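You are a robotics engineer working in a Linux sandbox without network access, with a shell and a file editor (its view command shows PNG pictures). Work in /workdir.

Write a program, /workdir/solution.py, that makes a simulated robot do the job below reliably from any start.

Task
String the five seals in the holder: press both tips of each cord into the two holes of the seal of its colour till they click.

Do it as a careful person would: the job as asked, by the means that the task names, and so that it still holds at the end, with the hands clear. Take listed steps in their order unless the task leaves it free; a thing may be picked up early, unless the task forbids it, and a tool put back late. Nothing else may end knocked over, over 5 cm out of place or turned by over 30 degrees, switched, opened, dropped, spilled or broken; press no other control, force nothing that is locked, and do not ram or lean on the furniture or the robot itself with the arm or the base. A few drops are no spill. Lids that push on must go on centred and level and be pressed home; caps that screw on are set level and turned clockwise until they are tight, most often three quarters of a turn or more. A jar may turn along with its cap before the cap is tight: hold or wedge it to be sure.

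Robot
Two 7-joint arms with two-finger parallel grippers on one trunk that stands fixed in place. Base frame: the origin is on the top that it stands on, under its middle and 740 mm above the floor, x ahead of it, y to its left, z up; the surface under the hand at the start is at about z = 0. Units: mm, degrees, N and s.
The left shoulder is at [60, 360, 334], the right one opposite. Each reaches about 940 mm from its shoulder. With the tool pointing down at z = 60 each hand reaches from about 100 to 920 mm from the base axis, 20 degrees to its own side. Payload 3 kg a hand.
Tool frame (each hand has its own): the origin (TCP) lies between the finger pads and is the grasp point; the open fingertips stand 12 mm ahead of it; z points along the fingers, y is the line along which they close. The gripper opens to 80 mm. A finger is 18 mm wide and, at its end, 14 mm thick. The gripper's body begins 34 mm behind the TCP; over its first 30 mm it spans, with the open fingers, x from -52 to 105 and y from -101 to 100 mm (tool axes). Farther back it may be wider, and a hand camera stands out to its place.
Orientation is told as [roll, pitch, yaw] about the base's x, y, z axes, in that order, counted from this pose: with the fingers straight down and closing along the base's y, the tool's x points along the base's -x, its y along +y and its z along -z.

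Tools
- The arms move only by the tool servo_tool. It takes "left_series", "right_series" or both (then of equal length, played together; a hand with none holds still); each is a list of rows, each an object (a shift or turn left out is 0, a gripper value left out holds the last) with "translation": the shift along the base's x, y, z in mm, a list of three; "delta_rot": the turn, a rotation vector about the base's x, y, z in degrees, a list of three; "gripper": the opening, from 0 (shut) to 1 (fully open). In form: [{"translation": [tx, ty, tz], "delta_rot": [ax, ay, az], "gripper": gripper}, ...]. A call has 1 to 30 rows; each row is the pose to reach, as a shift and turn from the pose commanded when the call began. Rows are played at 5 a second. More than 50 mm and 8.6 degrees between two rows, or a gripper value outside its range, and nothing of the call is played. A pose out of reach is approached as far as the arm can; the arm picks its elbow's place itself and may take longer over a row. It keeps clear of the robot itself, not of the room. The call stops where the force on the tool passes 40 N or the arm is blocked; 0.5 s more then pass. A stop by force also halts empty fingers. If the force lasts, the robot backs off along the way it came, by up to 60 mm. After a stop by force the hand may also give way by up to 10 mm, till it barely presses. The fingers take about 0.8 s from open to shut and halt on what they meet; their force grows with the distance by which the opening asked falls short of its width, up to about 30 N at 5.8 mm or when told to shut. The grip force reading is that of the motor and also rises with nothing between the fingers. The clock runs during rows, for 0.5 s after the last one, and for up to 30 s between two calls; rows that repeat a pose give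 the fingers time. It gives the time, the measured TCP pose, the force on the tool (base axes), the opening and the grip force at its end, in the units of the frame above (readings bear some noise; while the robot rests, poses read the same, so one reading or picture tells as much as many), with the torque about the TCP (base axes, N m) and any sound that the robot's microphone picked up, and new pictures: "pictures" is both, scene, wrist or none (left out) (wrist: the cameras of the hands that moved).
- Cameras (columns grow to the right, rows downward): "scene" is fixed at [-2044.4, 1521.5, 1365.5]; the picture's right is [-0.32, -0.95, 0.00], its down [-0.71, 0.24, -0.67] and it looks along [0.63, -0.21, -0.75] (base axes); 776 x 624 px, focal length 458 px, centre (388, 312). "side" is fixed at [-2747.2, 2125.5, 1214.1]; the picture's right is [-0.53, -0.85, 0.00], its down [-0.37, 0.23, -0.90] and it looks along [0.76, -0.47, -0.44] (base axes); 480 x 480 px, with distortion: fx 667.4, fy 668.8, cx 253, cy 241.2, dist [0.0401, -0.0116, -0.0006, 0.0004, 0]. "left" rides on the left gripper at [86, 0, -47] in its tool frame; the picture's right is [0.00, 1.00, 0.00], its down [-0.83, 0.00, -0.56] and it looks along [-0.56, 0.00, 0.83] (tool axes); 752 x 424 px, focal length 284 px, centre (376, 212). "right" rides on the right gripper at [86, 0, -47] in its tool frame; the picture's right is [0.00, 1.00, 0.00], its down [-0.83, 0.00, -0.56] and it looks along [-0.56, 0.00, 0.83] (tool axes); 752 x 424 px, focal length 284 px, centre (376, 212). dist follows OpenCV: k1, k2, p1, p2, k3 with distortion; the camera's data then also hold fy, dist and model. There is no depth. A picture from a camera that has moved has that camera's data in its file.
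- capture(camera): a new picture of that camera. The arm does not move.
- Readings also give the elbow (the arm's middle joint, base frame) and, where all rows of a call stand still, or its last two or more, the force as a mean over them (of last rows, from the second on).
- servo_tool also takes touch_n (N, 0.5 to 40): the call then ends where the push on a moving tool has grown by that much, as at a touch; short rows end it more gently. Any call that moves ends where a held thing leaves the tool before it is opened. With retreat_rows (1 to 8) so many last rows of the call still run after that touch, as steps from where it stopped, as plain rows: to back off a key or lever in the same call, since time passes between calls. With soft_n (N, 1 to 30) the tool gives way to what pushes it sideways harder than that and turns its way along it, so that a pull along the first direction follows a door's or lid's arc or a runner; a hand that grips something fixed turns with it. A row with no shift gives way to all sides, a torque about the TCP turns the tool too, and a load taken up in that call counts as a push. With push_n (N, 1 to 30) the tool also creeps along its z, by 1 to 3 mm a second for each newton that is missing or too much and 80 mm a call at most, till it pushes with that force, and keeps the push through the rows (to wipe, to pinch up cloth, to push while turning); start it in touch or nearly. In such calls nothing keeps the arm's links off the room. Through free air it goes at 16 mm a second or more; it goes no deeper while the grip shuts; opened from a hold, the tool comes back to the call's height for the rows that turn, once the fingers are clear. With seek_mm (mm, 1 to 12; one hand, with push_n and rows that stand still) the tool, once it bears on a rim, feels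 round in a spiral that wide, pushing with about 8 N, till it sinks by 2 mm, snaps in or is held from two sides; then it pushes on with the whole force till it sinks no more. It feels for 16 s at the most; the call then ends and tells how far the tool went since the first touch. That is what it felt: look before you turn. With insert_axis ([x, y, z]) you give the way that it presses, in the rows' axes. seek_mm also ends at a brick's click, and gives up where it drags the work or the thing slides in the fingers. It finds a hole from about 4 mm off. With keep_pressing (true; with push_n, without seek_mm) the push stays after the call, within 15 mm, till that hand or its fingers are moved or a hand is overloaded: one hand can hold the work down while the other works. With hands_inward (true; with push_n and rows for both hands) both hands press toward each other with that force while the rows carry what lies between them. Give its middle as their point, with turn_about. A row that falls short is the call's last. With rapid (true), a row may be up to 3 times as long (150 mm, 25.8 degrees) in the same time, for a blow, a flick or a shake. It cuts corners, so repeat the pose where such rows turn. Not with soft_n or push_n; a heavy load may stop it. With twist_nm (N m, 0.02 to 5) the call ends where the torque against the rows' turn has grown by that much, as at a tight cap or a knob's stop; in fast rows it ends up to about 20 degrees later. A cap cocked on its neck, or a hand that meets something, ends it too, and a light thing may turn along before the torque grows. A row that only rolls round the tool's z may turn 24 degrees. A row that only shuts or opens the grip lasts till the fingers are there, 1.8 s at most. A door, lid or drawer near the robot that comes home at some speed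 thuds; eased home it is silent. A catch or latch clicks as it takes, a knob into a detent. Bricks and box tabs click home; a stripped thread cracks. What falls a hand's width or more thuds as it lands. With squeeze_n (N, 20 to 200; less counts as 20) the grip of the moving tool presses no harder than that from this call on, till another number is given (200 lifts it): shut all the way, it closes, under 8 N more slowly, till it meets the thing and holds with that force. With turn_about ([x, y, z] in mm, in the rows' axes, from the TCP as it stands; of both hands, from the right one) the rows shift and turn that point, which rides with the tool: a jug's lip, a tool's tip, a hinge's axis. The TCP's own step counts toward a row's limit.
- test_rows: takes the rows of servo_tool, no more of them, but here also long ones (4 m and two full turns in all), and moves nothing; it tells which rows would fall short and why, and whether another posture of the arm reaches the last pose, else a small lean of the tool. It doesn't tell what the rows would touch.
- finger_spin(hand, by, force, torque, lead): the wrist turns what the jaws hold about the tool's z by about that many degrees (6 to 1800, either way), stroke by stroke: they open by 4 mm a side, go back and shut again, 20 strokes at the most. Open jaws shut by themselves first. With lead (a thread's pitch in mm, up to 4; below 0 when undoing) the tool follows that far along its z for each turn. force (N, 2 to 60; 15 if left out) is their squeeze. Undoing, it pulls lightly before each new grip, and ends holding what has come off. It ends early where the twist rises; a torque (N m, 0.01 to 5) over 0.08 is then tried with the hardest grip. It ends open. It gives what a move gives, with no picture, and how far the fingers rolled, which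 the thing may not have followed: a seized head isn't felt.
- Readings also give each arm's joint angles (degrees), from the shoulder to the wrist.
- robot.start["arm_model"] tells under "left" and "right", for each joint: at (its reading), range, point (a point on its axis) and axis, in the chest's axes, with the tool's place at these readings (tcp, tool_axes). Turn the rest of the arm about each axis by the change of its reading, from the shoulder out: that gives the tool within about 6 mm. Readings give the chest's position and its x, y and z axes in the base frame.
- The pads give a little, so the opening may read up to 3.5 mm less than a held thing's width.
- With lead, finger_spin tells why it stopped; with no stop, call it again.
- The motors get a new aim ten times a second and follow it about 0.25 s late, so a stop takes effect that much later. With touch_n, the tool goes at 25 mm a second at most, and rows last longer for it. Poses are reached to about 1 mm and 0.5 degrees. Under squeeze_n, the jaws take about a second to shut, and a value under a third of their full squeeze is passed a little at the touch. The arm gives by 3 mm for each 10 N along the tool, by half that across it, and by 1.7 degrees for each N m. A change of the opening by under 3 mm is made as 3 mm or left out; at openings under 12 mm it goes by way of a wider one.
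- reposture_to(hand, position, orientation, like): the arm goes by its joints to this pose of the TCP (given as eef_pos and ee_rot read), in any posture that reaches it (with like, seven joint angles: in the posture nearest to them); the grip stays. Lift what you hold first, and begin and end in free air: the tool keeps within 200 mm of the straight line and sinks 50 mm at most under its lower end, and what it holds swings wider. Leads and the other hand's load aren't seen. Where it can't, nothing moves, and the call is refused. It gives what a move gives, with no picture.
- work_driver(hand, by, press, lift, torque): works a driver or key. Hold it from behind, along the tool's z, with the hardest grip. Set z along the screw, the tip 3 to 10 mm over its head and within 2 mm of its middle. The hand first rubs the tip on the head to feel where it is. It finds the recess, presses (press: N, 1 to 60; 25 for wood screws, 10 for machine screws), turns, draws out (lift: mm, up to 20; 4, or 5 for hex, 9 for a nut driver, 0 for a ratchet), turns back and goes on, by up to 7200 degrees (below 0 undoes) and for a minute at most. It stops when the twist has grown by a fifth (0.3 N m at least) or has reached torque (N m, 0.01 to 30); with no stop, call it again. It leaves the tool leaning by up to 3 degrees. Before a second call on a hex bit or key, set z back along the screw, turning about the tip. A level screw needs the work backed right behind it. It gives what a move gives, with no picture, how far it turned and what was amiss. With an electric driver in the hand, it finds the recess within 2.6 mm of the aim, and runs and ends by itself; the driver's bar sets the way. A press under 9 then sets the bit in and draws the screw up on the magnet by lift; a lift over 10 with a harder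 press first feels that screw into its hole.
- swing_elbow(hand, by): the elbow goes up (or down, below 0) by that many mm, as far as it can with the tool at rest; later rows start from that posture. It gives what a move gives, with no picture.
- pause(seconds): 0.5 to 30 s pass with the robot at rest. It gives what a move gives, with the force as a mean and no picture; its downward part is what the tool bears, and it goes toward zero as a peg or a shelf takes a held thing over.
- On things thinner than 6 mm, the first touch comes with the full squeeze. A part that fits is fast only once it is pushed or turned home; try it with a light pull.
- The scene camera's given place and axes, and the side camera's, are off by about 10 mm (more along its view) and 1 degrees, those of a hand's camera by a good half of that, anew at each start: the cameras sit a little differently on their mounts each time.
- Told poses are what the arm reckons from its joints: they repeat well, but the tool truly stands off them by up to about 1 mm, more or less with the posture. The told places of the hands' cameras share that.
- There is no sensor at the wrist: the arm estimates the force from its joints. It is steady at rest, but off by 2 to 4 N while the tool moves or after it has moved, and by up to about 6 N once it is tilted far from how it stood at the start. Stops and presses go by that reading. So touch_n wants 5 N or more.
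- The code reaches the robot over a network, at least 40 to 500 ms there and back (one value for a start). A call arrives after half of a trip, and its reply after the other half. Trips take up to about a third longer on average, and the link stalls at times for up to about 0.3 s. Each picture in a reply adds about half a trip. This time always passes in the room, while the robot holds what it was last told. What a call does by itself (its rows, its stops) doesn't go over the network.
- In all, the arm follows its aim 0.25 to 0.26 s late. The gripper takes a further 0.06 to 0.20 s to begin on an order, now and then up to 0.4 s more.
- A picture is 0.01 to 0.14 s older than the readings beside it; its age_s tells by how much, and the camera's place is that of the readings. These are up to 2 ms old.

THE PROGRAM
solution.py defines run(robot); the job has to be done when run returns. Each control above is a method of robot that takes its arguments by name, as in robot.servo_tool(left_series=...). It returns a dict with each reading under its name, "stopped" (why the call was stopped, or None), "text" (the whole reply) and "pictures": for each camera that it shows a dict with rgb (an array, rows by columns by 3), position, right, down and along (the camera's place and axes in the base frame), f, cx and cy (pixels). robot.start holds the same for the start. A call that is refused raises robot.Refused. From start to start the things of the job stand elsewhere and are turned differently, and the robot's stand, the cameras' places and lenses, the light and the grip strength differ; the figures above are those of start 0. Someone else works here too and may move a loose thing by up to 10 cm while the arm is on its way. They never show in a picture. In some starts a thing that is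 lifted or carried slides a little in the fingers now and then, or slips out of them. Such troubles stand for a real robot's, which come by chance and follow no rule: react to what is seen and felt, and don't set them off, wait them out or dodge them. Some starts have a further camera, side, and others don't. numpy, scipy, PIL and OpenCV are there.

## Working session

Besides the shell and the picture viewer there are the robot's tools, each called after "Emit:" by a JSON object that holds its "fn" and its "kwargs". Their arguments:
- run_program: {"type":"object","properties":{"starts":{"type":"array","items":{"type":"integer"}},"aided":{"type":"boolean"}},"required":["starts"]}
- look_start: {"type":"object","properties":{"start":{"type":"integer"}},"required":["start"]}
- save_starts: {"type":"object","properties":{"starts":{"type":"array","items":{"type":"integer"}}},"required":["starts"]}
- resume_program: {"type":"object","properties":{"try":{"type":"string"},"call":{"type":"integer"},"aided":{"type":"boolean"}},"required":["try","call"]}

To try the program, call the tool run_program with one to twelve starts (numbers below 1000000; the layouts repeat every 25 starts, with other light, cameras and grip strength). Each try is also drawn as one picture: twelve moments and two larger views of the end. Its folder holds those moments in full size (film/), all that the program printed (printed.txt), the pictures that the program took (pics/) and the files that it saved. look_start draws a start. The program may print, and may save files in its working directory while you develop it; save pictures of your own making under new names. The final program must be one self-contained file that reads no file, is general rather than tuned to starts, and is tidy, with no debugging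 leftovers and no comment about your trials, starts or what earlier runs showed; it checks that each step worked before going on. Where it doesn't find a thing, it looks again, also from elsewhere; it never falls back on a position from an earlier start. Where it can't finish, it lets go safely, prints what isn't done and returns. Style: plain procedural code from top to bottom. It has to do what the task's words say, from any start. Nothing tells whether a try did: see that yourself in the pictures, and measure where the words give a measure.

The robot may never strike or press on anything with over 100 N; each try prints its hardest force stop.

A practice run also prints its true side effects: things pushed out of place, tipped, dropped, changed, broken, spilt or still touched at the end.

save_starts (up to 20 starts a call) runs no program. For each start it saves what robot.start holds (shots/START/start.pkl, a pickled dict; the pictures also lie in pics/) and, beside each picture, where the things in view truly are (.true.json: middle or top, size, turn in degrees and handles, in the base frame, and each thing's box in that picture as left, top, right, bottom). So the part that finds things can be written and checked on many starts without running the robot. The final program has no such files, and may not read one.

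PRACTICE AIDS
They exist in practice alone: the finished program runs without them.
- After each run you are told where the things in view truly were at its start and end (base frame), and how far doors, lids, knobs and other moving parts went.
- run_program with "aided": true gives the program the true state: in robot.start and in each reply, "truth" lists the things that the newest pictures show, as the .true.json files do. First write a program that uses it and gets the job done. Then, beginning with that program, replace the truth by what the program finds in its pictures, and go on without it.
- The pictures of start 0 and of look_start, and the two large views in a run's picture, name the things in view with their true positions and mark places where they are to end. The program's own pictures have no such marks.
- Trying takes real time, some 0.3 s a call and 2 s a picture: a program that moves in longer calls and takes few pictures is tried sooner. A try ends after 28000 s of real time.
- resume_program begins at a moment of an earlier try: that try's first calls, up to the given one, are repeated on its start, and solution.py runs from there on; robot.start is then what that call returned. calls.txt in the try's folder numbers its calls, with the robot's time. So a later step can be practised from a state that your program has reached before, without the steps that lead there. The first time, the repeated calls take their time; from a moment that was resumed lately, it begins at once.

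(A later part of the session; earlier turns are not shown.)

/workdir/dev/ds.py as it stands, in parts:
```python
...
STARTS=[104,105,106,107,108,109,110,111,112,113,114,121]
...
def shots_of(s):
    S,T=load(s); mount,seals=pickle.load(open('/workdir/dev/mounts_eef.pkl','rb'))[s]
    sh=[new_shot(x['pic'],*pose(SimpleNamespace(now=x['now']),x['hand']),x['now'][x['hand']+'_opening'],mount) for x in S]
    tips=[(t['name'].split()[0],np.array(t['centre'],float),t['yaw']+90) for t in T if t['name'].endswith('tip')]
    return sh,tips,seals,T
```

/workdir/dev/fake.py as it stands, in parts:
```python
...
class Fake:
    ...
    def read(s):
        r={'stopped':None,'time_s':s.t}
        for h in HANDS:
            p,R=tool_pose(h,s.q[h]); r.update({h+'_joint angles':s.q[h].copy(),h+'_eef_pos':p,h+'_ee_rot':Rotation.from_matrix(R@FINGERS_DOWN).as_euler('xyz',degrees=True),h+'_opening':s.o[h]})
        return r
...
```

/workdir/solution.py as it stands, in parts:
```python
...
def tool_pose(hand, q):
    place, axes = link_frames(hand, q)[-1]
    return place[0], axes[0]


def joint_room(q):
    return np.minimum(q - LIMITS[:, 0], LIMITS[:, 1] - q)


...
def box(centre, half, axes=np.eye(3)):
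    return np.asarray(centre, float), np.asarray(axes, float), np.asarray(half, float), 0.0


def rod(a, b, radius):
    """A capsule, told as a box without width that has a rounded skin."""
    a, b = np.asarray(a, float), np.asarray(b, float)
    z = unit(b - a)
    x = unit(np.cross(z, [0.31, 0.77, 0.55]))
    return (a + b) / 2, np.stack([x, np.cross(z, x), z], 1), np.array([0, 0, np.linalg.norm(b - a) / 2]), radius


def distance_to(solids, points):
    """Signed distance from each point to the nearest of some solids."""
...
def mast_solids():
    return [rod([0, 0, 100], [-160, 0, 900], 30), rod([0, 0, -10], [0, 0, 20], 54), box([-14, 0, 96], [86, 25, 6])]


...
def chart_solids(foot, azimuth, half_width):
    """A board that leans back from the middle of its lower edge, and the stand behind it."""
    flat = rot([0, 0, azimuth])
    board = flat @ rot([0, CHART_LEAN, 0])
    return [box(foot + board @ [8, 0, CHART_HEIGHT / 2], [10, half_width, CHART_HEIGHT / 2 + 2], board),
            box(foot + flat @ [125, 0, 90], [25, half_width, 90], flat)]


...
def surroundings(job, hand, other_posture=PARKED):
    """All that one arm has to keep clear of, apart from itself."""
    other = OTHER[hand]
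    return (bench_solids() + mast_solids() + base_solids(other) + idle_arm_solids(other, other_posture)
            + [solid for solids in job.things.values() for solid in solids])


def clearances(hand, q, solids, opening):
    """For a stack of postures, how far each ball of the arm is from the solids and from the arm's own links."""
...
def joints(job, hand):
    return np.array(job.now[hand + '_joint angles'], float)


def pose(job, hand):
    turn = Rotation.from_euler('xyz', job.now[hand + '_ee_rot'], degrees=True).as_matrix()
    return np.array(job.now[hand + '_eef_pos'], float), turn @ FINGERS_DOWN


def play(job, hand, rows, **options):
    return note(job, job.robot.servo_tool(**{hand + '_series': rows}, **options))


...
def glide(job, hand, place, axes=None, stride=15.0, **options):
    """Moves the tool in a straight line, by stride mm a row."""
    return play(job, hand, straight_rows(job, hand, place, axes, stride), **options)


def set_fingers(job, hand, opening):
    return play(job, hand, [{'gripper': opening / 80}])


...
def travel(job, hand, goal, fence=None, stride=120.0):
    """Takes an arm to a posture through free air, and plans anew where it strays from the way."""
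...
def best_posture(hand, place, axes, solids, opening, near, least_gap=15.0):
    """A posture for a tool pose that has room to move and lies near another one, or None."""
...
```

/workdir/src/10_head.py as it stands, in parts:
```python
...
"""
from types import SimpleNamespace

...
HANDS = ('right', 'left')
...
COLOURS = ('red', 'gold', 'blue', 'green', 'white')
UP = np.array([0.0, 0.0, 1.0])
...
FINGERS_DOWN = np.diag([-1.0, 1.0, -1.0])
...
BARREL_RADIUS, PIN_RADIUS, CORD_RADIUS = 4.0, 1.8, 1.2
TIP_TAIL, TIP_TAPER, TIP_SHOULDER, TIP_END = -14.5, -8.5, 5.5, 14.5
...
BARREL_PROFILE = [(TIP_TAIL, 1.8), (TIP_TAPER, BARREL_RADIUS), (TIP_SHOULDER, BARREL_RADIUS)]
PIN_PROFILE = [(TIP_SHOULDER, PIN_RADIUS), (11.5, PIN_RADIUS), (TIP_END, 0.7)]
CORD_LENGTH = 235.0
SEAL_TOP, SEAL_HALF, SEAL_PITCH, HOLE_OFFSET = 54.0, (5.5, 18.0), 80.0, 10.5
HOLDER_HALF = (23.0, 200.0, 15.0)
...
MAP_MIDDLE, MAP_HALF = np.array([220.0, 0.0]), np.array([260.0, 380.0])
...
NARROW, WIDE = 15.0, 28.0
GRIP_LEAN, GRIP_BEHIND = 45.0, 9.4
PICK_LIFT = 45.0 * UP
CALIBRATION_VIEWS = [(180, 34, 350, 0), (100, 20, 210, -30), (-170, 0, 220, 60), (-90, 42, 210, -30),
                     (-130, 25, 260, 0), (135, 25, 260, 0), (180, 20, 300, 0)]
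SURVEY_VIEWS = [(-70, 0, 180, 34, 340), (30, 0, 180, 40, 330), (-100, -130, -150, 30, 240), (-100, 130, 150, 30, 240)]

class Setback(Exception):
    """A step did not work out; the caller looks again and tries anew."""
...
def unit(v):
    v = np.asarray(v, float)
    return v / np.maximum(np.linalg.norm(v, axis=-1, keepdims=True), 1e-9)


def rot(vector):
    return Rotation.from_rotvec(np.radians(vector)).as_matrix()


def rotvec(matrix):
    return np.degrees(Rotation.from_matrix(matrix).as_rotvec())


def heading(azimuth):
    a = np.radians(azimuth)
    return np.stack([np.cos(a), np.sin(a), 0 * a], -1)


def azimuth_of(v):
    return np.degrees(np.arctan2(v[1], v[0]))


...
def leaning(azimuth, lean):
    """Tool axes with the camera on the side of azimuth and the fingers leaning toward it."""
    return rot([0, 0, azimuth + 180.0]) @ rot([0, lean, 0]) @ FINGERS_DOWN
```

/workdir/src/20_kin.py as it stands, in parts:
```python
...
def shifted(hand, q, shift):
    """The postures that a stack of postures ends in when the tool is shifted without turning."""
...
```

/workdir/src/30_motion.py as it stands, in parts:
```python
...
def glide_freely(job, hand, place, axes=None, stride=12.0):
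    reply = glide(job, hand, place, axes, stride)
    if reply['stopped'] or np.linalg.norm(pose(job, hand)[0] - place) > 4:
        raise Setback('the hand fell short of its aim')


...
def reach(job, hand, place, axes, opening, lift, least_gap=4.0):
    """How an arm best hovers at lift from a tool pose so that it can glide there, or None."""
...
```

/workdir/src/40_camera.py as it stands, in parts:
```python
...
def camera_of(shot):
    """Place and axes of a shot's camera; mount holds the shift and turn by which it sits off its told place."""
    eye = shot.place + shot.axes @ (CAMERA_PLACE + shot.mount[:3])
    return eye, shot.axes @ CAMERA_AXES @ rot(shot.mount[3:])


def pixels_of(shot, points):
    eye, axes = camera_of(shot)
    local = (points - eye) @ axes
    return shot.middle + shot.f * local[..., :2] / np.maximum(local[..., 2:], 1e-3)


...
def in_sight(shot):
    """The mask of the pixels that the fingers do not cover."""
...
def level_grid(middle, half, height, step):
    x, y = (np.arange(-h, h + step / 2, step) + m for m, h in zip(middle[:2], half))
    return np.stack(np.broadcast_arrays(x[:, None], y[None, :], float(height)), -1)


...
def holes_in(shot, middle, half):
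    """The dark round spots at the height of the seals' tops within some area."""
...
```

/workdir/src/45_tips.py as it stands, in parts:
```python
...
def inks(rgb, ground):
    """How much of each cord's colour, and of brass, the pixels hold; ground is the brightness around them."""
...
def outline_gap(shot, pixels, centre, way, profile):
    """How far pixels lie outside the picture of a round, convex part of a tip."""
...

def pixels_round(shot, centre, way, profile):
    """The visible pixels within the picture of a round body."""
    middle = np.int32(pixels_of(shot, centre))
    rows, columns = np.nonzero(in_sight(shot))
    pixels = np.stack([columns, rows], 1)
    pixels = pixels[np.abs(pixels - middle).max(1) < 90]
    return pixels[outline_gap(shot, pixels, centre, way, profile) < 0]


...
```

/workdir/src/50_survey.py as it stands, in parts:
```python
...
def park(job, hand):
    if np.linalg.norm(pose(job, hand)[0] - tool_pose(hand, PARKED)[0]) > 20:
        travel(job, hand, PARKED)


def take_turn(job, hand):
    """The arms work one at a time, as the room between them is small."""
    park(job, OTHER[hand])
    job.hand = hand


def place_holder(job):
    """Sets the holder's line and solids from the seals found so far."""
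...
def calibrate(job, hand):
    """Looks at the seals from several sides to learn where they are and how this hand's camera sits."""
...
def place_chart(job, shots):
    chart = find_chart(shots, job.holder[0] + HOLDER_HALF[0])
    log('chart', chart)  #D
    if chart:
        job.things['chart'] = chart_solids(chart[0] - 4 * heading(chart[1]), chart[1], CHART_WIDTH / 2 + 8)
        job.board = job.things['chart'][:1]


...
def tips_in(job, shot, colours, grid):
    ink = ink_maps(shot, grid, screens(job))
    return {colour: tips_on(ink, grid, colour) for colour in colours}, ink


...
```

```bash
cd /workdir && python3 - <<'E'
s=open('src/45_tips.py').read()
i=s.index('def pixels_round')
s=s[:i]+'''def patch_round(shot, centre, way, profile):
    """The visible pixels within the picture of a round body, with their inks."""
    rows, columns = np.nonzero(in_sight(shot))
    pixels = np.stack([columns, rows], 1)
    pixels = pixels[np.abs(pixels - pixels_of(shot, centre)).max(1) < 100]
    pixels = pixels[outline_gap(shot, pixels, centre, way, profile) < 0]
    if len(pixels) < 100:
        raise Setback('the tip is out of sight')
    rgb = shot.rgb[pixels[:, 1], pixels[:, 0]]
    return SimpleNamespace(shot=shot, pixels=pixels, ink=inks(rgb, np.percentile(rgb.mean(1), 40)))


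def covered_by(patch, centre, way):
    """How far a tip's barrel and its pin would cover each pixel of a patch."""
    barrel, pin = (0.5 - 0.5 * np.tanh(outline_gap(patch.shot, patch.pixels, centre, way, profile))
                   for profile in (BARREL_PROFILE, PIN_PROFILE))
    return barrel, pin * (1 - barrel)


def mismatch(patch, colour, centre, way):
    barrel, pin = covered_by(patch, centre, way)
    if colour == 'gold':
        return barrel + 0.7 * pin - patch.ink['gold']
    return np.concatenate([barrel - patch.ink[colour], 0.7 * (pin - patch.ink['brass'])])


def direction(azimuth, pitch):
    return np.cos(np.radians(pitch)) * heading(azimuth) + np.sin(np.radians(pitch)) * UP


def fit_tip(shots, tip):
    """Refines the place and direction of a tip till its outline fits some shots."""
    x = np.append(tip.centre, [azimuth_of(tip.way), 0])
    for _ in range(2):
        patches = [patch_round(shot, x[:3], direction(*x[3:]), [(-13, 7), (-9, 9), (8, 9), (19, 5)]) for shot in shots]

        def misfit(x):
            return np.concatenate([mismatch(patch, tip.colour, x[:3], direction(*x[3:])) for patch in patches] + [x[4:] / 20])

        x = least_squares(misfit, x, x_scale=[1, 1, 1, 5, 5], loss='soft_l1', f_scale=0.4, max_nfev=20).x
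    return SimpleNamespace(colour=tip.colour, centre=x[:3], way=direction(*x[3:]))


def lowest_of(centre, way):
    """The height of the lowest point of a tip."""
    return centre[2] + min(t * way[2] - r * np.hypot(*way[:2]) for t, r in BARREL_PROFILE + PIN_PROFILE)


def crossing(a, b, through_a, through_b):
    """Where two lines of sight come nearest each other, and how near."""
    u, v = unit(through_a - a), unit(through_b - b)
    s, t = np.linalg.lstsq(np.stack([u, -v], 1), b - a, rcond=None)[0]
    return (a + s * u + b + t * v) / 2, np.linalg.norm(a + s * u - b - t * v)


'''
open('src/45_tips.py','w').write(s)
s=open('src/50_survey.py').read()
s+='''def locate_tip(job, shots, tip):
    """Measures a tip in two near shots."""
    grid = level_grid(tip.centre, (70, 70), tip.centre[2], 1)
    first, second = (tips_in(job, shot, [tip.colour], grid)[0][tip.colour] for shot in shots)
    eyes = [camera_of(shot)[0] for shot in shots]
    pairs = []
    for a in first:
        for b in second:
            centre, miss = crossing(*eyes, a.centre, b.centre)
            if miss < 5 and -8 < centre[2] < 70 and a.way @ b.way > 0.3 and a.score + b.score > 2:
                pairs.append(SimpleNamespace(colour=tip.colour, centre=centre, way=unit(a.way + b.way)))
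    if not pairs:
        raise Setback(f'the {tip.colour} tip is not where it was seen')
    found = fit_tip(shots, min(pairs, key=lambda pair: np.linalg.norm(pair.centre - tip.centre)))
    log('fit', found.centre, round(azimuth_of(found.way)), round(np.degrees(np.arcsin(found.way[2]))), truth(job, found))  #D
    if abs(found.way[2] + 0.02) < 0.09:
        found.way = unit(found.way * [1, 1, 0])
    above_bench = lowest_of(found.centre, found.way)
    if above_bench < 2.5:
        sight = found.centre - (eyes[0] + eyes[1]) / 2
        found.centre = found.centre - sight * above_bench / sight[2]
    return found


def check_held(job, hand, shot, held):
    """Finds the pin of a held tip in a shot, and follows it where it has slid in the fingers."""
    if job.now[hand + '_opening'] < BARREL_RADIUS:
        raise Setback(f'the {held.colour} tip slipped out of the fingers')
    centre, way = shot.place + shot.axes @ held.centre, shot.axes @ held.way
    patch = patch_round(shot, centre, way, [(-2, 7), (25, 7)])
    slides = np.array([t * held.way + [0, s, 0] for t in np.arange(-7, 7.1, 0.5) for s in np.arange(-2, 2.1, 0.5)])
    errors = [(mismatch(patch, held.colour, centre + shot.axes @ slide, way) ** 2).sum() for slide in slides]
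    slide = slides[np.argmin(errors + 3 * np.linalg.norm(slides, axis=1))]
    pin = covered_by(patch, centre + shot.axes @ slide, way)[1]
    brass = pin @ patch.ink['brass'] / max(pin.sum(), 1)
    log('held', round(slide @ held.way, 1), slide[1], 'brass %.2f' % brass, truth(job, SimpleNamespace(colour=held.colour, centre=centre + shot.axes @ slide)))  #D
    if brass < 0.3:
        raise Setback(f'the {held.colour} tip sits badly in the fingers')
    held.centre = held.centre + slide


def refresh_holes(job, shot, colour):
    """Follows a seal, which has play in its pocket, by those of its holes that a shot shows."""
    holes = job.holes[colour]
    shifts = [spot - holes[k] for spot in holes_in(shot, holes.mean(0), (14, 26)) for k in (0, 1)
              if k not in job.filled[colour] and np.linalg.norm(spot - holes[k]) < 5]
    log('holes', holes.mean(0), [s[:2] for s in shifts], truth(job, colour))  #D
    if shifts:
        job.holes[colour] = holes + np.mean(shifts[:2], 0) * [1, 1, 0]


'''
open('src/50_survey.py','w').write(s)
s=open('src/10_head.py').read()
s=s.replace("GRIP_LEAN, GRIP_BEHIND = 45.0, 9.4\n","""PRESS_GRIP = SimpleNamespace(lean=45, flip=0, skew=0, at=-7.3)
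CARRY_GRIPS = [SimpleNamespace(lean=lean, flip=flip, skew=skew, at=-2.0)
               for lean in (0, 20, 40, -15) for flip in (0, 180) for skew in (0, 25, -25, 50, -50)]
""")
open('src/10_head.py','w').write(s)
E
cat > src/60_plan.py <<'E'
# ---------------------------------------------------------------- planning a step

def finger_points(place, axes, opening):
    outline = [(0, 12), (7, 12), (14, 12), (0, 4), (7, 4), (15, 4), (0, -5), (8, -5), (16, -5), (10, -14), (26, -16)]
    points = [(x, side * (opening / 2 + y), z) for x in (-9, -4.5, 0, 4.5, 9) for side in (1, -1) for y, z in outline]
    return place + np.array(points) @ axes.T


def fingers_fit(job, place, axes, opening):
    solids = [solid for solids in job.things.values() for solid in solids] + mast_solids()
    return distance_to(solids, finger_points(place, axes, opening)).min() > 1.5


def ink_under(job, middle, azimuth, along, across, weights):
    """The area of cord in a rectangle of the bench, with a weight for each colour."""
    points = middle + along[:, None, None] * heading(azimuth) + across[None, :, None] * heading(azimuth + 90)
    cells = np.float32(points - job.grid[0, 0])
    return sum(weight * cv2.remap(job.ink[colour], cells[..., 1], cells[..., 0], cv2.INTER_LINEAR).sum()
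               for colour, weight in weights.items())


def grip_pose(tip, grip):
    """The tool pose that puts the fingers' lowest edge under the point of a tip that a grip is at."""
    axes = leaning(azimuth_of(tip.way) + grip.flip + grip.skew, grip.lean)
    edge = tip.centre + grip.at * tip.way - (BARREL_RADIUS + 1.5) * UP
    edge[2] = max(edge[2], lowest_of(tip.centre, tip.way) + 2 if edge[2] > 20 else 0.4)
    return edge - axes @ [-9 * np.sign(grip.lean), 0, 12], axes


def in_hand(tip, place, axes):
    """A tip's place and direction in the tool's axes, once the fingers have shut on it."""
    return SimpleNamespace(colour=tip.colour, centre=(tip.centre - place) @ axes * [1, 0, 1], way=unit(tip.way @ axes * [1, 0, 1]))


def grip_clutter(job, tip, grip):
    """How much the cords and tips that lie near a tip are in the way of a grip."""
    place, axes = grip_pose(tip, grip)
    opening = WIDE if grip.skew else NARROW
    beside = np.arange(7 + abs(grip.skew) / 5, opening / 2 + 15)
    along = np.arange(-5.0, 6) if grip.lean > 30 else np.arange(-9.0, 10)
    cords = ink_under(job, tip.centre + grip.at * tip.way, azimuth_of(tip.way) + grip.skew, along,
                      np.append(beside, -beside), dict.fromkeys(COLOURS, 1))
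    others = [rod(other.centre - 10 * other.way, other.centre + 11 * other.way, BARREL_RADIUS)
              for tips in job.tips.values() for other in tips
              if other.colour != tip.colour or np.linalg.norm(other.centre - tip.centre) > 7]
    return cords / len(along) + 12 * (distance_to(others, finger_points(place, axes, opening)).min() < 1)


def plan_grip(job, hand, tip, grip, least_gap=4.0):
    place, axes = grip_pose(tip, grip)
    opening = WIDE if grip.skew else NARROW
    plan = fingers_fit(job, place, axes, opening) and reach(job, hand, place, axes, opening, PICK_LIFT, least_gap)
    if not plan:
        return None
    plan.tip, plan.grip = tip, grip
    return plan


def press_options(job, hand, held, hole):
    """The ways to press a held tip into a hole.  The fingers point at the other hole's tip, or at its place."""
    holes = job.holes[held.colour]
    second = bool(job.filled[held.colour])
    camera_side = 1 if second == (hole == 1) else -1
    lean = -np.degrees(np.arctan2(held.way[0], held.way[2]))
    for swing in (40, 48, 56, 33, 63):
        axes = leaning(azimuth_of(-job.back) - camera_side * swing, lean)
        place = holes[hole] - axes @ (held.centre + TIP_END * held.way) - PIN_DEPTH * UP
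        lift = 65 * UP - 18 * axes[:, 1] * np.sign(axes[:, 1] @ job.back)
        plan = reach(job, hand, place, axes, NARROW, lift)
        if plan:
            beside = holes.mean(0) + camera_side * SEAL_PITCH * job.along
            crowded = any(job.filled[colour] and np.linalg.norm(pair.mean(0) - beside) < 30 for colour, pair in job.holes.items())
            plan.merit -= abs(swing - 44) / 4 + crowded * swing / 3
            plan.hole = hole
            yield plan


def leaves_room(job, held, hole):
    """Whether the other hole of a seal can still be reached once this one is filled."""
    job.filled[held.colour].append(hole)
    reachable = any(next(press_options(job, hand, held, 1 - hole), None) for hand in HANDS)
    job.filled[held.colour].pop()
    return reachable


def plan_press(job, hand, held):
    filled = job.filled[held.colour]
    holes = [1 - filled[0]] if filled else [hole for hole in (0, 1) if leaves_room(job, held, hole)]
    return max((plan for hole in holes for plan in press_options(job, hand, held, hole)), key=lambda plan: plan.merit, default=None)


def pressing_hands(job, colour):
    """The hands that can press the next tip of a colour home, the better one first."""
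    tip = SimpleNamespace(colour=colour, centre=BARREL_RADIUS * UP, way=heading(0))
    held = in_hand(tip, *grip_pose(tip, PRESS_GRIP))
    plans = [plan for plan in (plan_press(job, hand, held) for hand in HANDS) if plan]
    return [plan.hand for plan in sorted(plans, key=lambda plan: -plan.merit - 8 * (plan.hand == job.hand))]


def plan_stringing(job, tip, hands, most_clutter):
    """A grip from which a tip can go straight into its seal, or None."""
    if abs(tip.way[2]) > 0.4 or grip_clutter(job, tip, PRESS_GRIP) > most_clutter:
        return None
    return next((plan for plan in (plan_grip(job, hand, tip, PRESS_GRIP) for hand in hands) if plan), None)


def span_to_seal(job, tip):
    return np.linalg.norm((tip.centre + TIP_TAIL * tip.way - job.holes[tip.colour].mean(0))[:2])


def resting_spots(job, colour, hands, mate):
    """Free places before a seal where a tip of its colour can lie to be taken for pressing, the best first."""
    weights = {other: 0.4 if other == colour else 1 for other in COLOURS}
    seal = job.holes[colour].mean(0) * [1, 1, 0]
    spots = []
    for ahead, aside, turn in np.mgrid[-165:-124:13, -110:111:10, -50:51:25].reshape(3, -1).T:
        azimuth = azimuth_of(-job.back) + turn
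        spot = SimpleNamespace(colour=colour, centre=seal + job.frame @ [ahead, aside, BARREL_RADIUS], way=heading(azimuth))
        if span_to_seal(job, spot) < SLACK_SPAN - 10 and (mate is None or 40 < np.linalg.norm(spot.centre - mate.centre) < 130):
            cords = ink_under(job, spot.centre, azimuth, np.arange(-20.0, 17), np.arange(-25.0, 26), weights)
            tried = sum(np.linalg.norm(spot.centre - earlier) < 25 for earlier in job.laid[colour])
            spot.cost = cords / 25 + abs(ahead + 145) / 25 + abs(aside) / 80 + abs(turn) / 40 + 2 * tried
            spots.append(spot)
    for spot in sorted(spots, key=lambda spot: spot.cost):
        turned_spots = [SimpleNamespace(colour=colour, centre=spot.centre, way=rot([0, 0, a]) @ spot.way) for a in (-10, 10)]
        if any(all(plan_grip(job, hand, tip, PRESS_GRIP, 6) for tip in turned_spots) for hand in hands):
            yield spot


def plan_laying(job, hand, held, grip, spot):
    """How to lay a held tip on a spot, coming in pin first so that the cord trails behind it."""
    axes = leaning(azimuth_of(spot.way) + grip.flip, grip.lean)
    place = spot.centre - axes @ held.centre
    lowest = min(finger_points(place, axes, NARROW)[:, 2].min() - 0.6, lowest_of(spot.centre, axes @ held.way))
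    for behind in (35, 0):
        plan = reach(job, hand, place - lowest * UP, axes, NARROW, PICK_LIFT - behind * spot.way)
        if plan:
            plan.spot = spot
            return plan
    return None


def plan_moving(job, tips, spots, hands):
    """The best grip to carry one of some tips to one of some spots, or None."""
    options = [(grip_clutter(job, tip, grip) + abs(grip.skew) / 8 + abs(grip.lean) / 30 + 3 * (hand != job.hand)
                + 4 * sum(np.linalg.norm(tip.centre - earlier) < 12 for earlier in job.missed)
                + job.dice.uniform(0, 1 + 2 * job.setbacks[tip.colour]), hand, tip, grip)
               for tip in tips for grip in CARRY_GRIPS for hand in hands]
    best = None
    for cost, hand, tip, grip in sorted(options, key=lambda option: option[0]):
        if best and cost > best.cost:
            break
        plan = plan_grip(job, hand, tip, grip)
        if plan:
            held = in_hand(tip, plan.place, plan.axes)
            laying = next((way for way in (plan_laying(job, hand, held, grip, spot) for spot in spots) if way), None)
            if laying:
                plan.cost = (cost + laying.spot.cost - spots[0].cost + max(35 - plan.merit, 0) / 5
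                             + np.abs(laying.hover - plan.hover).max() / 100)
                if not best or plan.cost < best.cost:
                    best = plan
    return best


def plan_step(job, colour):
    """What to do next with a cord: press a tip home, or first lay one where that can be done."""
    tips = job.tips[colour]
    if not tips or colour not in job.holes:
        return None
    hands = pressing_hands(job, colour)
    moves = len(job.laid[colour])
    direct = [plan_stringing(job, tip, hands, 1.5 + 1.5 * moves) for tip in tips]
    ready = [tip for tip, plan in zip(tips, direct) if plan and span_to_seal(job, tip) < SLACK_SPAN]
    for tip, plan in zip(tips, direct):
        mate = next((other for other in ready if other is not tip), None)
        if plan and (mate or len(tips) == 1 or moves >= 3):
            return SimpleNamespace(pick=plan, spots=None, mate=mate, cost=0)
    mate = ready[0] if ready else None
    spots = list(islice(resting_spots(job, colour, hands, mate), 14))
    plan = plan_moving(job, [tip for tip in tips if tip is not mate], spots, HANDS)
    if plan:
        return SimpleNamespace(pick=plan, spots=spots, mate=mate, cost=plan.cost + spots[0].cost + spots[-1].cost)
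    plan = next((plan for plan in direct if plan), None)
    return plan and SimpleNamespace(pick=plan, spots=None, mate=None, cost=10)


E
cat > src/70_act.py <<'E'
# ---------------------------------------------------------------- handling a tip

def side_step(job, plan):
    """A posture beside a plan's hover, for a second look at the tip."""
    solids = surroundings(job, plan.hand)
    across = plan.axes[:, 1]
    best, best_merit = None, 0
    for shift, worth in ((50 * across, 12), (35 * across, 6), (45 * np.cross(UP, across), 0)):
        for side in (1, -1):
            for rise in (5, 35):
                q = shifted(plan.hand, plan.hover[None], side * shift + rise * UP)
                gap = min(clearances(plan.hand, q, solids, plan.opening).min(), 2 * joint_room(q).min(), 16)
                if gap > 6 and gap + worth - rise / 10 > best_merit:
                    best, best_merit = q[0], gap + worth - rise / 10
    if best is None:
        raise Setback('there is no room to look at the tip')
    return best


def pick_up(job, step):
    """Measures a tip from near by, grips it and lifts it; job.held then tells how it sits in the fingers."""
    plan = step.pick
    hand = plan.hand
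    take_turn(job, hand)
    if abs(job.now[hand + '_opening'] - plan.opening) > 3:
        set_fingers(job, hand, plan.opening)
    travel(job, hand, side_step(job, plan))
    shots = [look(job, hand)]
    glide_freely(job, hand, plan.place + plan.lift, plan.axes)
    shots.append(look(job, hand))
    tip = locate_tip(job, shots, plan.tip)
    plan.tip.centre, plan.tip.way = tip.centre, tip.way
    closer = plan_grip(job, hand, tip, plan.grip, 2) or (step.spots and plan_moving(job, [tip], step.spots, [hand]))
    if not closer:
        raise Setback(f'the {tip.colour} tip cannot be taken as it lies')
    if np.linalg.norm(closer.place - plan.place) > 10 or np.linalg.norm(rotvec(closer.axes @ plan.axes.T)) > 12:
        set_fingers(job, hand, closer.opening)
        travel(job, hand, closer.hover)
    glide_freely(job, hand, closer.place + 12 * UP, closer.axes)
    glide(job, hand, closer.place, closer.axes, stride=2, touch_n=10)
    low = pose(job, hand)[0] - closer.place
    if low[2] > 2.5 or np.linalg.norm(low) > 4:
        raise Setback('the fingers did not get down beside the tip')
    if low[2] > 0.4:
        glide(job, hand, closer.place, stride=0.5, touch_n=8)
    set_fingers(job, hand, 0)
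    log('gripped', low, pose(job, hand)[0] - closer.place, job.now[hand + '_opening'], job.now[hand + '_wrist_force'])  #D
    if not BARREL_RADIUS < job.now[hand + '_opening'] < 2 * BARREL_RADIUS + 3:
        raise Setback(f'the fingers missed the {tip.colour} tip')
    job.held = in_hand(tip, *pose(job, hand))
    job.held.grip = closer.grip
    glide_freely(job, hand, closer.place + closer.lift)
    if job.now[hand + '_opening'] < BARREL_RADIUS:
        raise Setback(f'the {tip.colour} tip slipped out of the fingers')


def carry(job, goal, mate):
    """Carries the held tip low and before the holder, without pulling at the cord's other end."""
    filled = job.filled[job.held.colour]
    anchor = job.holes[job.held.colour][filled[0]] + 20 * UP if filled else mate and mate.centre + TIP_TAIL * mate.way

    def fence(place):
        span = 0 * place[:, 0] if anchor is None else np.linalg.norm(place - anchor, axis=1)
        return np.stack([50 - place[:, 2], place[:, 2] - 190, (place - job.holder) @ job.back + 25, span - CORD_LENGTH + 40], 1)

    travel(job, job.hand, goal, fence, stride=70)
    if job.now[job.hand + '_opening'] < BARREL_RADIUS:
        raise Setback(f'the {job.held.colour} tip slipped out of the fingers')


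def lift_off_holder(job, goal):
    """Lifts a cord that lies over the holder straight up till it hangs free, and brings it to the front."""
    hand = job.hand
    start = pose(job, hand)[0]
    end, axes = tool_pose(hand, goal)
    height = CORD_LENGTH + SEAL_TOP + 60
    aside = -np.sign(end[1]) * 120 * job.along
    for top, facing in ((start, pose(job, hand)[1]), (end + aside + 20 * job.back, axes)):
        top = np.append(top[:2], height)
        q = best_posture(hand, top, facing, surroundings(job, hand), NARROW, joints(job, hand))
        if q is None:
            q = best_posture(hand, top, FINGERS_DOWN, surroundings(job, hand), NARROW, joints(job, hand))
        if q is None:
            raise Setback('the cord cannot be lifted off the holder')
        line = [rod(pose(job, hand)[0], top, 20)]
        travel(job, hand, q, lambda place: distance_to(line, place)[:, None], stride=25)


def lies_over_holder(job, tip):
    over = ink_under(job, job.holder, azimuth_of(job.back), np.arange(-20.0, 40), np.arange(-210.0, 210), {tip.colour: 1})
    return (tip.centre - job.holder) @ job.back > -HOLDER_HALF[0] or (tip.colour != 'white' and over > 80)


def lay_down(job, spots, mate, draped=False):
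    hand, held = job.hand, job.held
    plan = next((way for way in (plan_laying(job, hand, held, held.grip, spot) for spot in spots) if way), None)
    if not plan:
        raise Setback(f'there is no place to lay the {held.colour} tip')
    log('lay', plan.spot.centre, round(azimuth_of(plan.spot.way)), round(plan.spot.cost, 1), draped)  #D
    job.laid[held.colour].append(plan.spot.centre)
    if draped:
        lift_off_holder(job, plan.hover)
    carry(job, plan.hover, mate)
    glide_freely(job, hand, plan.place + 0.2 * plan.lift, plan.axes)
    glide(job, hand, plan.place, stride=2, touch_n=7)
    set_fingers(job, hand, NARROW)
    job.held = None
    glide(job, hand, pose(job, hand)[0] + 14 * UP)
    glide_freely(job, hand, plan.place + plan.lift)


def push(job, place, force):
    """Moves the tool down toward a place till it meets a force; tells whether a click was heard."""
    reply = glide(job, job.hand, place, stride=0.8, touch_n=force)
    log('push', force, pose(job, job.hand)[0] - place, reply['stopped'] and 'stop', reply.get('heard'), job.now[job.hand + '_wrist_force'])  #D
    return has_clicked(reply)


def has_clicked(reply):
    return any(sound in str(reply.get('heard')) for sound in ('snap', 'click'))


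def press_home(job, mate):
    """Presses the held tip into its seal till it clicks, and lets go of it."""
    hand, held = job.hand, job.held
    check_held(job, hand, look(job, hand), held)
    plan = plan_press(job, hand, held)
    if not plan:
        raise Setback(f'the {held.colour} seal is out of reach')
    log('press', plan.hole, round(azimuth_of(plan.axes[:, 0])), round(plan.merit))  #D
    carry(job, plan.hover, mate)
    shot = look(job, hand)
    check_held(job, hand, shot, held)
    refresh_holes(job, shot, held.colour)
    hole = job.holes[held.colour][plan.hole]
    mouth = hole - plan.axes @ (held.centre + TIP_END * held.way)
    glide_freely(job, hand, mouth + 25 * UP, plan.axes)
    glide_freely(job, hand, mouth + 3 * UP, plan.axes, stride=6)
    look(job, hand)  #D
    log('above', hole, truth(job, SimpleNamespace(colour=held.colour, centre=hole + 17.5 * UP)), truth(job, held.colour))  #D
    clicked = push(job, mouth - (PIN_DEPTH + 4) * UP, 14)
    if not clicked and mouth[2] - pose(job, hand)[0][2] < 3:
        reply = play(job, hand, [{}, {}], push_n=20, seek_mm=5, insert_axis=[0, 0, -1])
        log('seek', pose(job, hand)[0] - mouth, reply['stopped'], reply.get('heard'))  #D
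        clicked = has_clicked(reply)
    if not clicked and mouth[2] - pose(job, hand)[0][2] >= 3:
        clicked = push(job, np.append(pose(job, hand)[0][:2], mouth[2] - PIN_DEPTH - 10), 32)
    if not clicked:
        glide(job, hand, pose(job, hand)[0] + 30 * UP, stride=5)
        glide(job, hand, plan.place + plan.lift)
        raise Setback(f'the {held.colour} tip did not click')
    set_fingers(job, hand, NARROW)
    job.held = None
    job.filled[held.colour].append(plan.hole)
    job.things['standing tips'].append(rod(hole, hole + 17 * UP, BARREL_RADIUS + 0.5))
    glide(job, hand, pose(job, hand)[0] - 12 * plan.axes[:, 2] + 14 * UP, stride=6)
    glide_freely(job, hand, plan.place + plan.lift)


def recover(job):
    """Lays down what the hand still holds, opens it and takes it off the bench."""
    hand = job.hand
    if job.held and job.now[hand + '_opening'] > CORD_RADIUS:
        colour = job.held.colour
        try:
            lay_down(job, islice(resting_spots(job, colour, HANDS, None), 20), None)
        except Setback:
            glide(job, hand, pose(job, hand)[0] - 15 * UP, stride=3, touch_n=6)
    job.held = None
    if job.now[hand + '_opening'] < NARROW - 3:
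        set_fingers(job, hand, NARROW)
    place = pose(job, hand)[0]
    if place[2] < 50:
        glide(job, hand, np.append(place[:2], 58))


E
cat > src/80_run.py <<'E'
# ---------------------------------------------------------------- the job

def new_job(robot):
    """What is known at the start: till they are seen, the holder and the chart may stand anywhere along the bench."""
    things = {'holder': [box([280, 0, 0], [60, 300, SEAL_TOP + 4])], 'seals': [], 'standing tips': [],
              'chart': chart_solids(np.array([310.0, 0, 0]), 0, 420) + [box([540, 0, 0], [100, 420, 182])]}
    return SimpleNamespace(robot=robot, now=dict(robot.start), hand=None, held=None, things=things, board=[],
                           mount={hand: np.zeros(6) for hand in HANDS}, holes={}, tips={}, ink=None, missed=[],
                           grid=level_grid(MAP_MIDDLE, MAP_HALF, BARREL_RADIUS, 1), dice=np.random.default_rng(0),
                           filled={colour: [] for colour in COLOURS}, laid={colour: [] for colour in COLOURS},
                           setbacks=dict.fromkeys(COLOURS, 0))


def choose_step(job, colours, current):
    """Stays with the cord in hand as long as that goes well; else takes the one that is easiest to do."""
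    step = plan_step(job, current) if current in colours else None
    if step:
        return step
    steps = [step for step in (plan_step(job, colour) for colour in colours if colour != current) if step]
    log('choices', [(step.pick.tip.colour, round(step.cost, 1)) for step in steps])  #D
    return min(steps, key=lambda step: step.cost + 3 * job.setbacks[step.pick.tip.colour], default=None)


def string_seals(job):
    current = None
    for _ in range(MOST_STEPS):
        colours = [colour for colour in COLOURS if len(job.filled[colour]) < 2 and job.setbacks[colour] < MOST_SETBACKS]
        if not colours:
            return
        survey(job, colours)
        step = choose_step(job, colours, current)
        if not step:
            raise Setback('no loose tip can be taken')
        current = step.pick.tip.colour
        log('STEP', current, 'move' if step.spots else 'press', step.pick.hand, step.pick.tip.centre, tuple(vars(step.pick.grip).values()), round(grip_clutter(job, step.pick.tip, step.pick.grip), 1))  #D
        try:
            pick_up(job, step)
            if step.spots:
                lay_down(job, step.spots, step.mate, not job.filled[current] and lies_over_holder(job, step.pick.tip))
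            else:
                press_home(job, step.mate)
        except Setback as setback:
            print(f'Trying again: {setback}.')
            job.setbacks[current] += 1
            job.missed.append(step.pick.tip.centre)
            recover(job)
            if job.setbacks[current] % 3 == 0:
                current = None


def run(robot):
    job = new_job(robot)
    try:
        for hand in reversed(HANDS):
            shots = calibrate(job, hand)
        place_chart(job, shots[::2])
        string_seals(job)
    except Setback as setback:
        print(f'Giving up: {setback}.')
    look_from(job, job.hand, job.holder + [-30, 0, 30], 180, 20, 230)  #D
    for hand in HANDS:
        try:
            park(job, hand)
        except Setback as setback:
            print(f'The {hand} arm stays where it is: {setback}.')
    undone = [f'{colour} ({2 - len(job.filled[colour])} of 2 tips)' for colour in COLOURS if len(job.filled[colour]) < 2]
    print('Not strung: ' + ', '.join(undone) if undone else 'All five seals are strung.')
E
python3 - <<'E'
s=open('/workdir/src/10_head.py').read()
s=s.replace("from types","from itertools import islice\nfrom types").replace("PICK_LIFT = 45.0 * UP\n","PICK_LIFT = 45.0 * UP\nSLACK_SPAN = 170.0\nMOST_STEPS, MOST_SETBACKS = 70, 9\n").replace("CORD_LENGTH = 235.0","CORD_LENGTH, PIN_DEPTH = 235.0, 9.0")
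open('/workdir/src/10_head.py','w').write(s)
E
cat > dev/wrap.py <<'E'


# ---- practice only
import pickle as _pk, time as _time, builtins as _b
np.set_printoptions(precision=1, suppress=True, linewidth=250, legacy='1.25')
_S = SimpleNamespace(job=None, n=0, truth=[], f=None, calls=0)
def log(*a):
    if _S.f is None: _S.f = open('log.txt', 'w')
    _b.print('%4d c%d' % (_S.job.now['time_s'], _S.calls), *a, file=_S.f, flush=True)
def print(*a):
    _b.print(*a); log('PRINT', *a)
def truth(job, x):
    if isinstance(x, str):
        return [t['centre'] for t in _S.truth if t['name'] == x + ' seal']
    T = [t for t in _S.truth if t['name'] == x.colour + ' cord tip']
    if not T: return ''
    t = min(T, key=lambda t: np.linalg.norm(t['centre'] - x.centre))
    return 'T-me %s yaw %s tilt %s' % (t['centre'] - x.centre, t.get('yaw'), t.get('tilt'))
class _R:
    def __init__(s, r): s.r = r; s.start = r.start; s.Refused = r.Refused
    def __getattr__(s, name):
        def call(**k):
            try: out = getattr(s.r, name)(**k)
            except s.Refused as e:
                log('REFUSED', name, str(e)[:150], np.array(k.get('like', []))); raise
            s_ = out.get('stopped'); _S.calls += 1
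            if 'truth' in out: _S.truth = out['truth']
            if s_ and 'touch_n' not in k: log('STOPPED', name, s_)
            for key in out:
                if 'out of reach' in key: log('SHORT', str(out[key])[:150])
            if out.get('heard') and 'touch_n' not in k: log('HEARD', out['heard'])
            return out
        return call
_new_job, _look, _survey = new_job, look, survey
def new_job(robot):
    _S.job = _new_job(_R(robot)); return _S.job
def look(job, hand):
    shot = _look(job, hand)
    _pk.dump(dict({k: v for k, v in vars(shot).items() if k != 'rgb'}, truth=_S.truth, hand=hand), open('shot%03d.pkl' % _S.calls, 'wb'))
    return shot
def _save(job, name):
    d = {k: v for k, v in vars(job).items() if k not in ('robot', 'grid', 'ink')}
    d['now'] = {k: v for k, v in job.now.items() if k not in ('pictures', 'text', 'arm_model')}
    _pk.dump(d, open(name + '%03d.pkl' % _S.calls, 'wb'))
def survey(job, colours):
    _save(job, 'job')
    return _survey(job, colours)
E
cat > dev/build.sh <<'E'
#!/bin/bash
cd /workdir
if [ "$1" = final ]; then cat src/*.py | grep -v '#D$' > solution.py; else cat src/*.py dev/wrap.py $@ > solution.py; fi
python3 -m py_compile solution.py && wc -l solution.py
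E
chmod +x dev/build.sh; dev/build.sh; python3 -m pyflakes solution.py 2>&1 | head
cat > /tmp/p.py <<'E'
exec(open('/workdir/dev/ds.py').read()); exec(open('/workdir/src/80_run.py').read())
log=print
for s in STARTS:
    sh,tips,seals,T=shots_of(s)
    job=new_job(SimpleNamespace(start={})); job.holes=seals; place_holder(job); log=lambda *a:0; place_chart(job,[sh[0],sh[3]]); job.hand='right'
    look_from=lambda *a: sh[0]
    survey(job,COLOURS); t=time.time(); o=[]
    for c in COLOURS:
        st=plan_step(job,c)
        o.append('%s %d %s'%(c,len(job.tips[c]),st and ('%s%s %.1f %s'%(st.pick.hand[0],'M' if st.spots else 'P',st.cost,tuple(vars(st.pick.grip).values())[:3]))))
    print(s,' | '.join(o),round(time.time()-t,1))
E
python3 /tmp/p.py
```

```text
1403 solution.py
python3.13: No module named pyflakes
104 red 2 rM 5.6 (-15, 180, 0) | gold 2 rM 4.3 (0, 180, 0) | blue 2 rM 7.0 (0, 180, 25) | green 2 rM 7.2 (-15, 180, 0) | white 2 rM 10.3 (0, 180, 0) 5.1
105 red 2 rM 6.4 (20, 0, 0) | gold 2 rM 8.9 (20, 180, -25) | blue 2 rM 5.4 (0, 0, 0) | green 2 rM 7.2 (0, 180, 0) | white 2 rM 4.6 (0, 180, 0) 5.7
106 red 2 rM 6.2 (0, 0, 0) | gold 2 rM 5.5 (0, 0, 0) | blue 2 rM 6.3 (0, 0, 0) | green 2 rM 4.5 (0, 180, 0) | white 2 rP 0.0 (45, 0, 0) 4.2
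107 red 2 rM 5.5 (-15, 180, 0) | gold 2 rM 6.0 (0, 180, -25) | blue 2 rM 13.7 (-15, 180, -50) | green 2 rM 5.2 (20, 0, 0) | white 2 rM 9.2 (0, 180, 0) 6.9
108 red 2 rM 3.8 (20, 0, 0) | gold 2 rM 4.5 (0, 0, 0) | blue 2 rM 7.0 (-15, 180, 0) | green 2 rM 8.5 (20, 0, 0) | white 2 rM 7.5 (0, 180, 0) 6.7
109 red 2 rM 7.6 (0, 180, 0) | gold 2 rM 4.8 (0, 180, 0) | blue 2 rM 5.0 (-15, 180, 0) | green 2 rM 7.1 (0, 180, 0) | white 2 rM 6.3 (0, 0, 0) 4.1
110 red 2 rM 7.0 (0, 180, 0) | gold 2 rM 5.3 (0, 180, 0) | blue 2 rM 5.6 (0, 180, 0) | green 2 rM 5.1 (0, 180, 0) | white 2 rM 2.8 (0, 180, 0) 5.2
111 red 2 rM 7.3 (20, 0, 0) | gold 2 rM 8.1 (40, 180, 0) | blue 2 rM 5.9 (0, 0, 0) | green 2 rM 6.0 (0, 0, 0) | white 2 rM 5.2 (0, 0, 0) 4.4
112 red 2 rM 5.5 (-15, 180, 0) | gold 2 rM 5.5 (0, 180, 0) | blue 2 rM 3.5 (0, 180, 0) | green 2 rM 5.9 (0, 0, 0) | white 2 rM 4.4 (0, 0, 0) 5.9
113 red 2 rM 5.1 (20, 0, 0) | gold 2 rM 6.8 (0, 0, -25) | blue 2 rM 4.6 (0, 180, 0) | green 2 rM 4.4 (0, 180, 0) | white 2 rM 3.5 (0, 0, 0) 4.0
114 red 2 rM 3.2 (0, 180, 0) | gold 2 rM 4.3 (0, 180, 0) | blue 2 rM 9.0 (-15, 0, 25) | green 2 rM 3.9 (0, 180, 0) | white 2 rM 9.2 (-15, 180, 0) 4.2
121 red 0 None | gold 2 rM 6.6 (0, 0, 0) | blue 2 rP 0.0 (45, 0, 0) | green 2 rM 3.2 (0, 180, 0) | white 2 rM 3.4 (20, 0, 0) 3.1
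```

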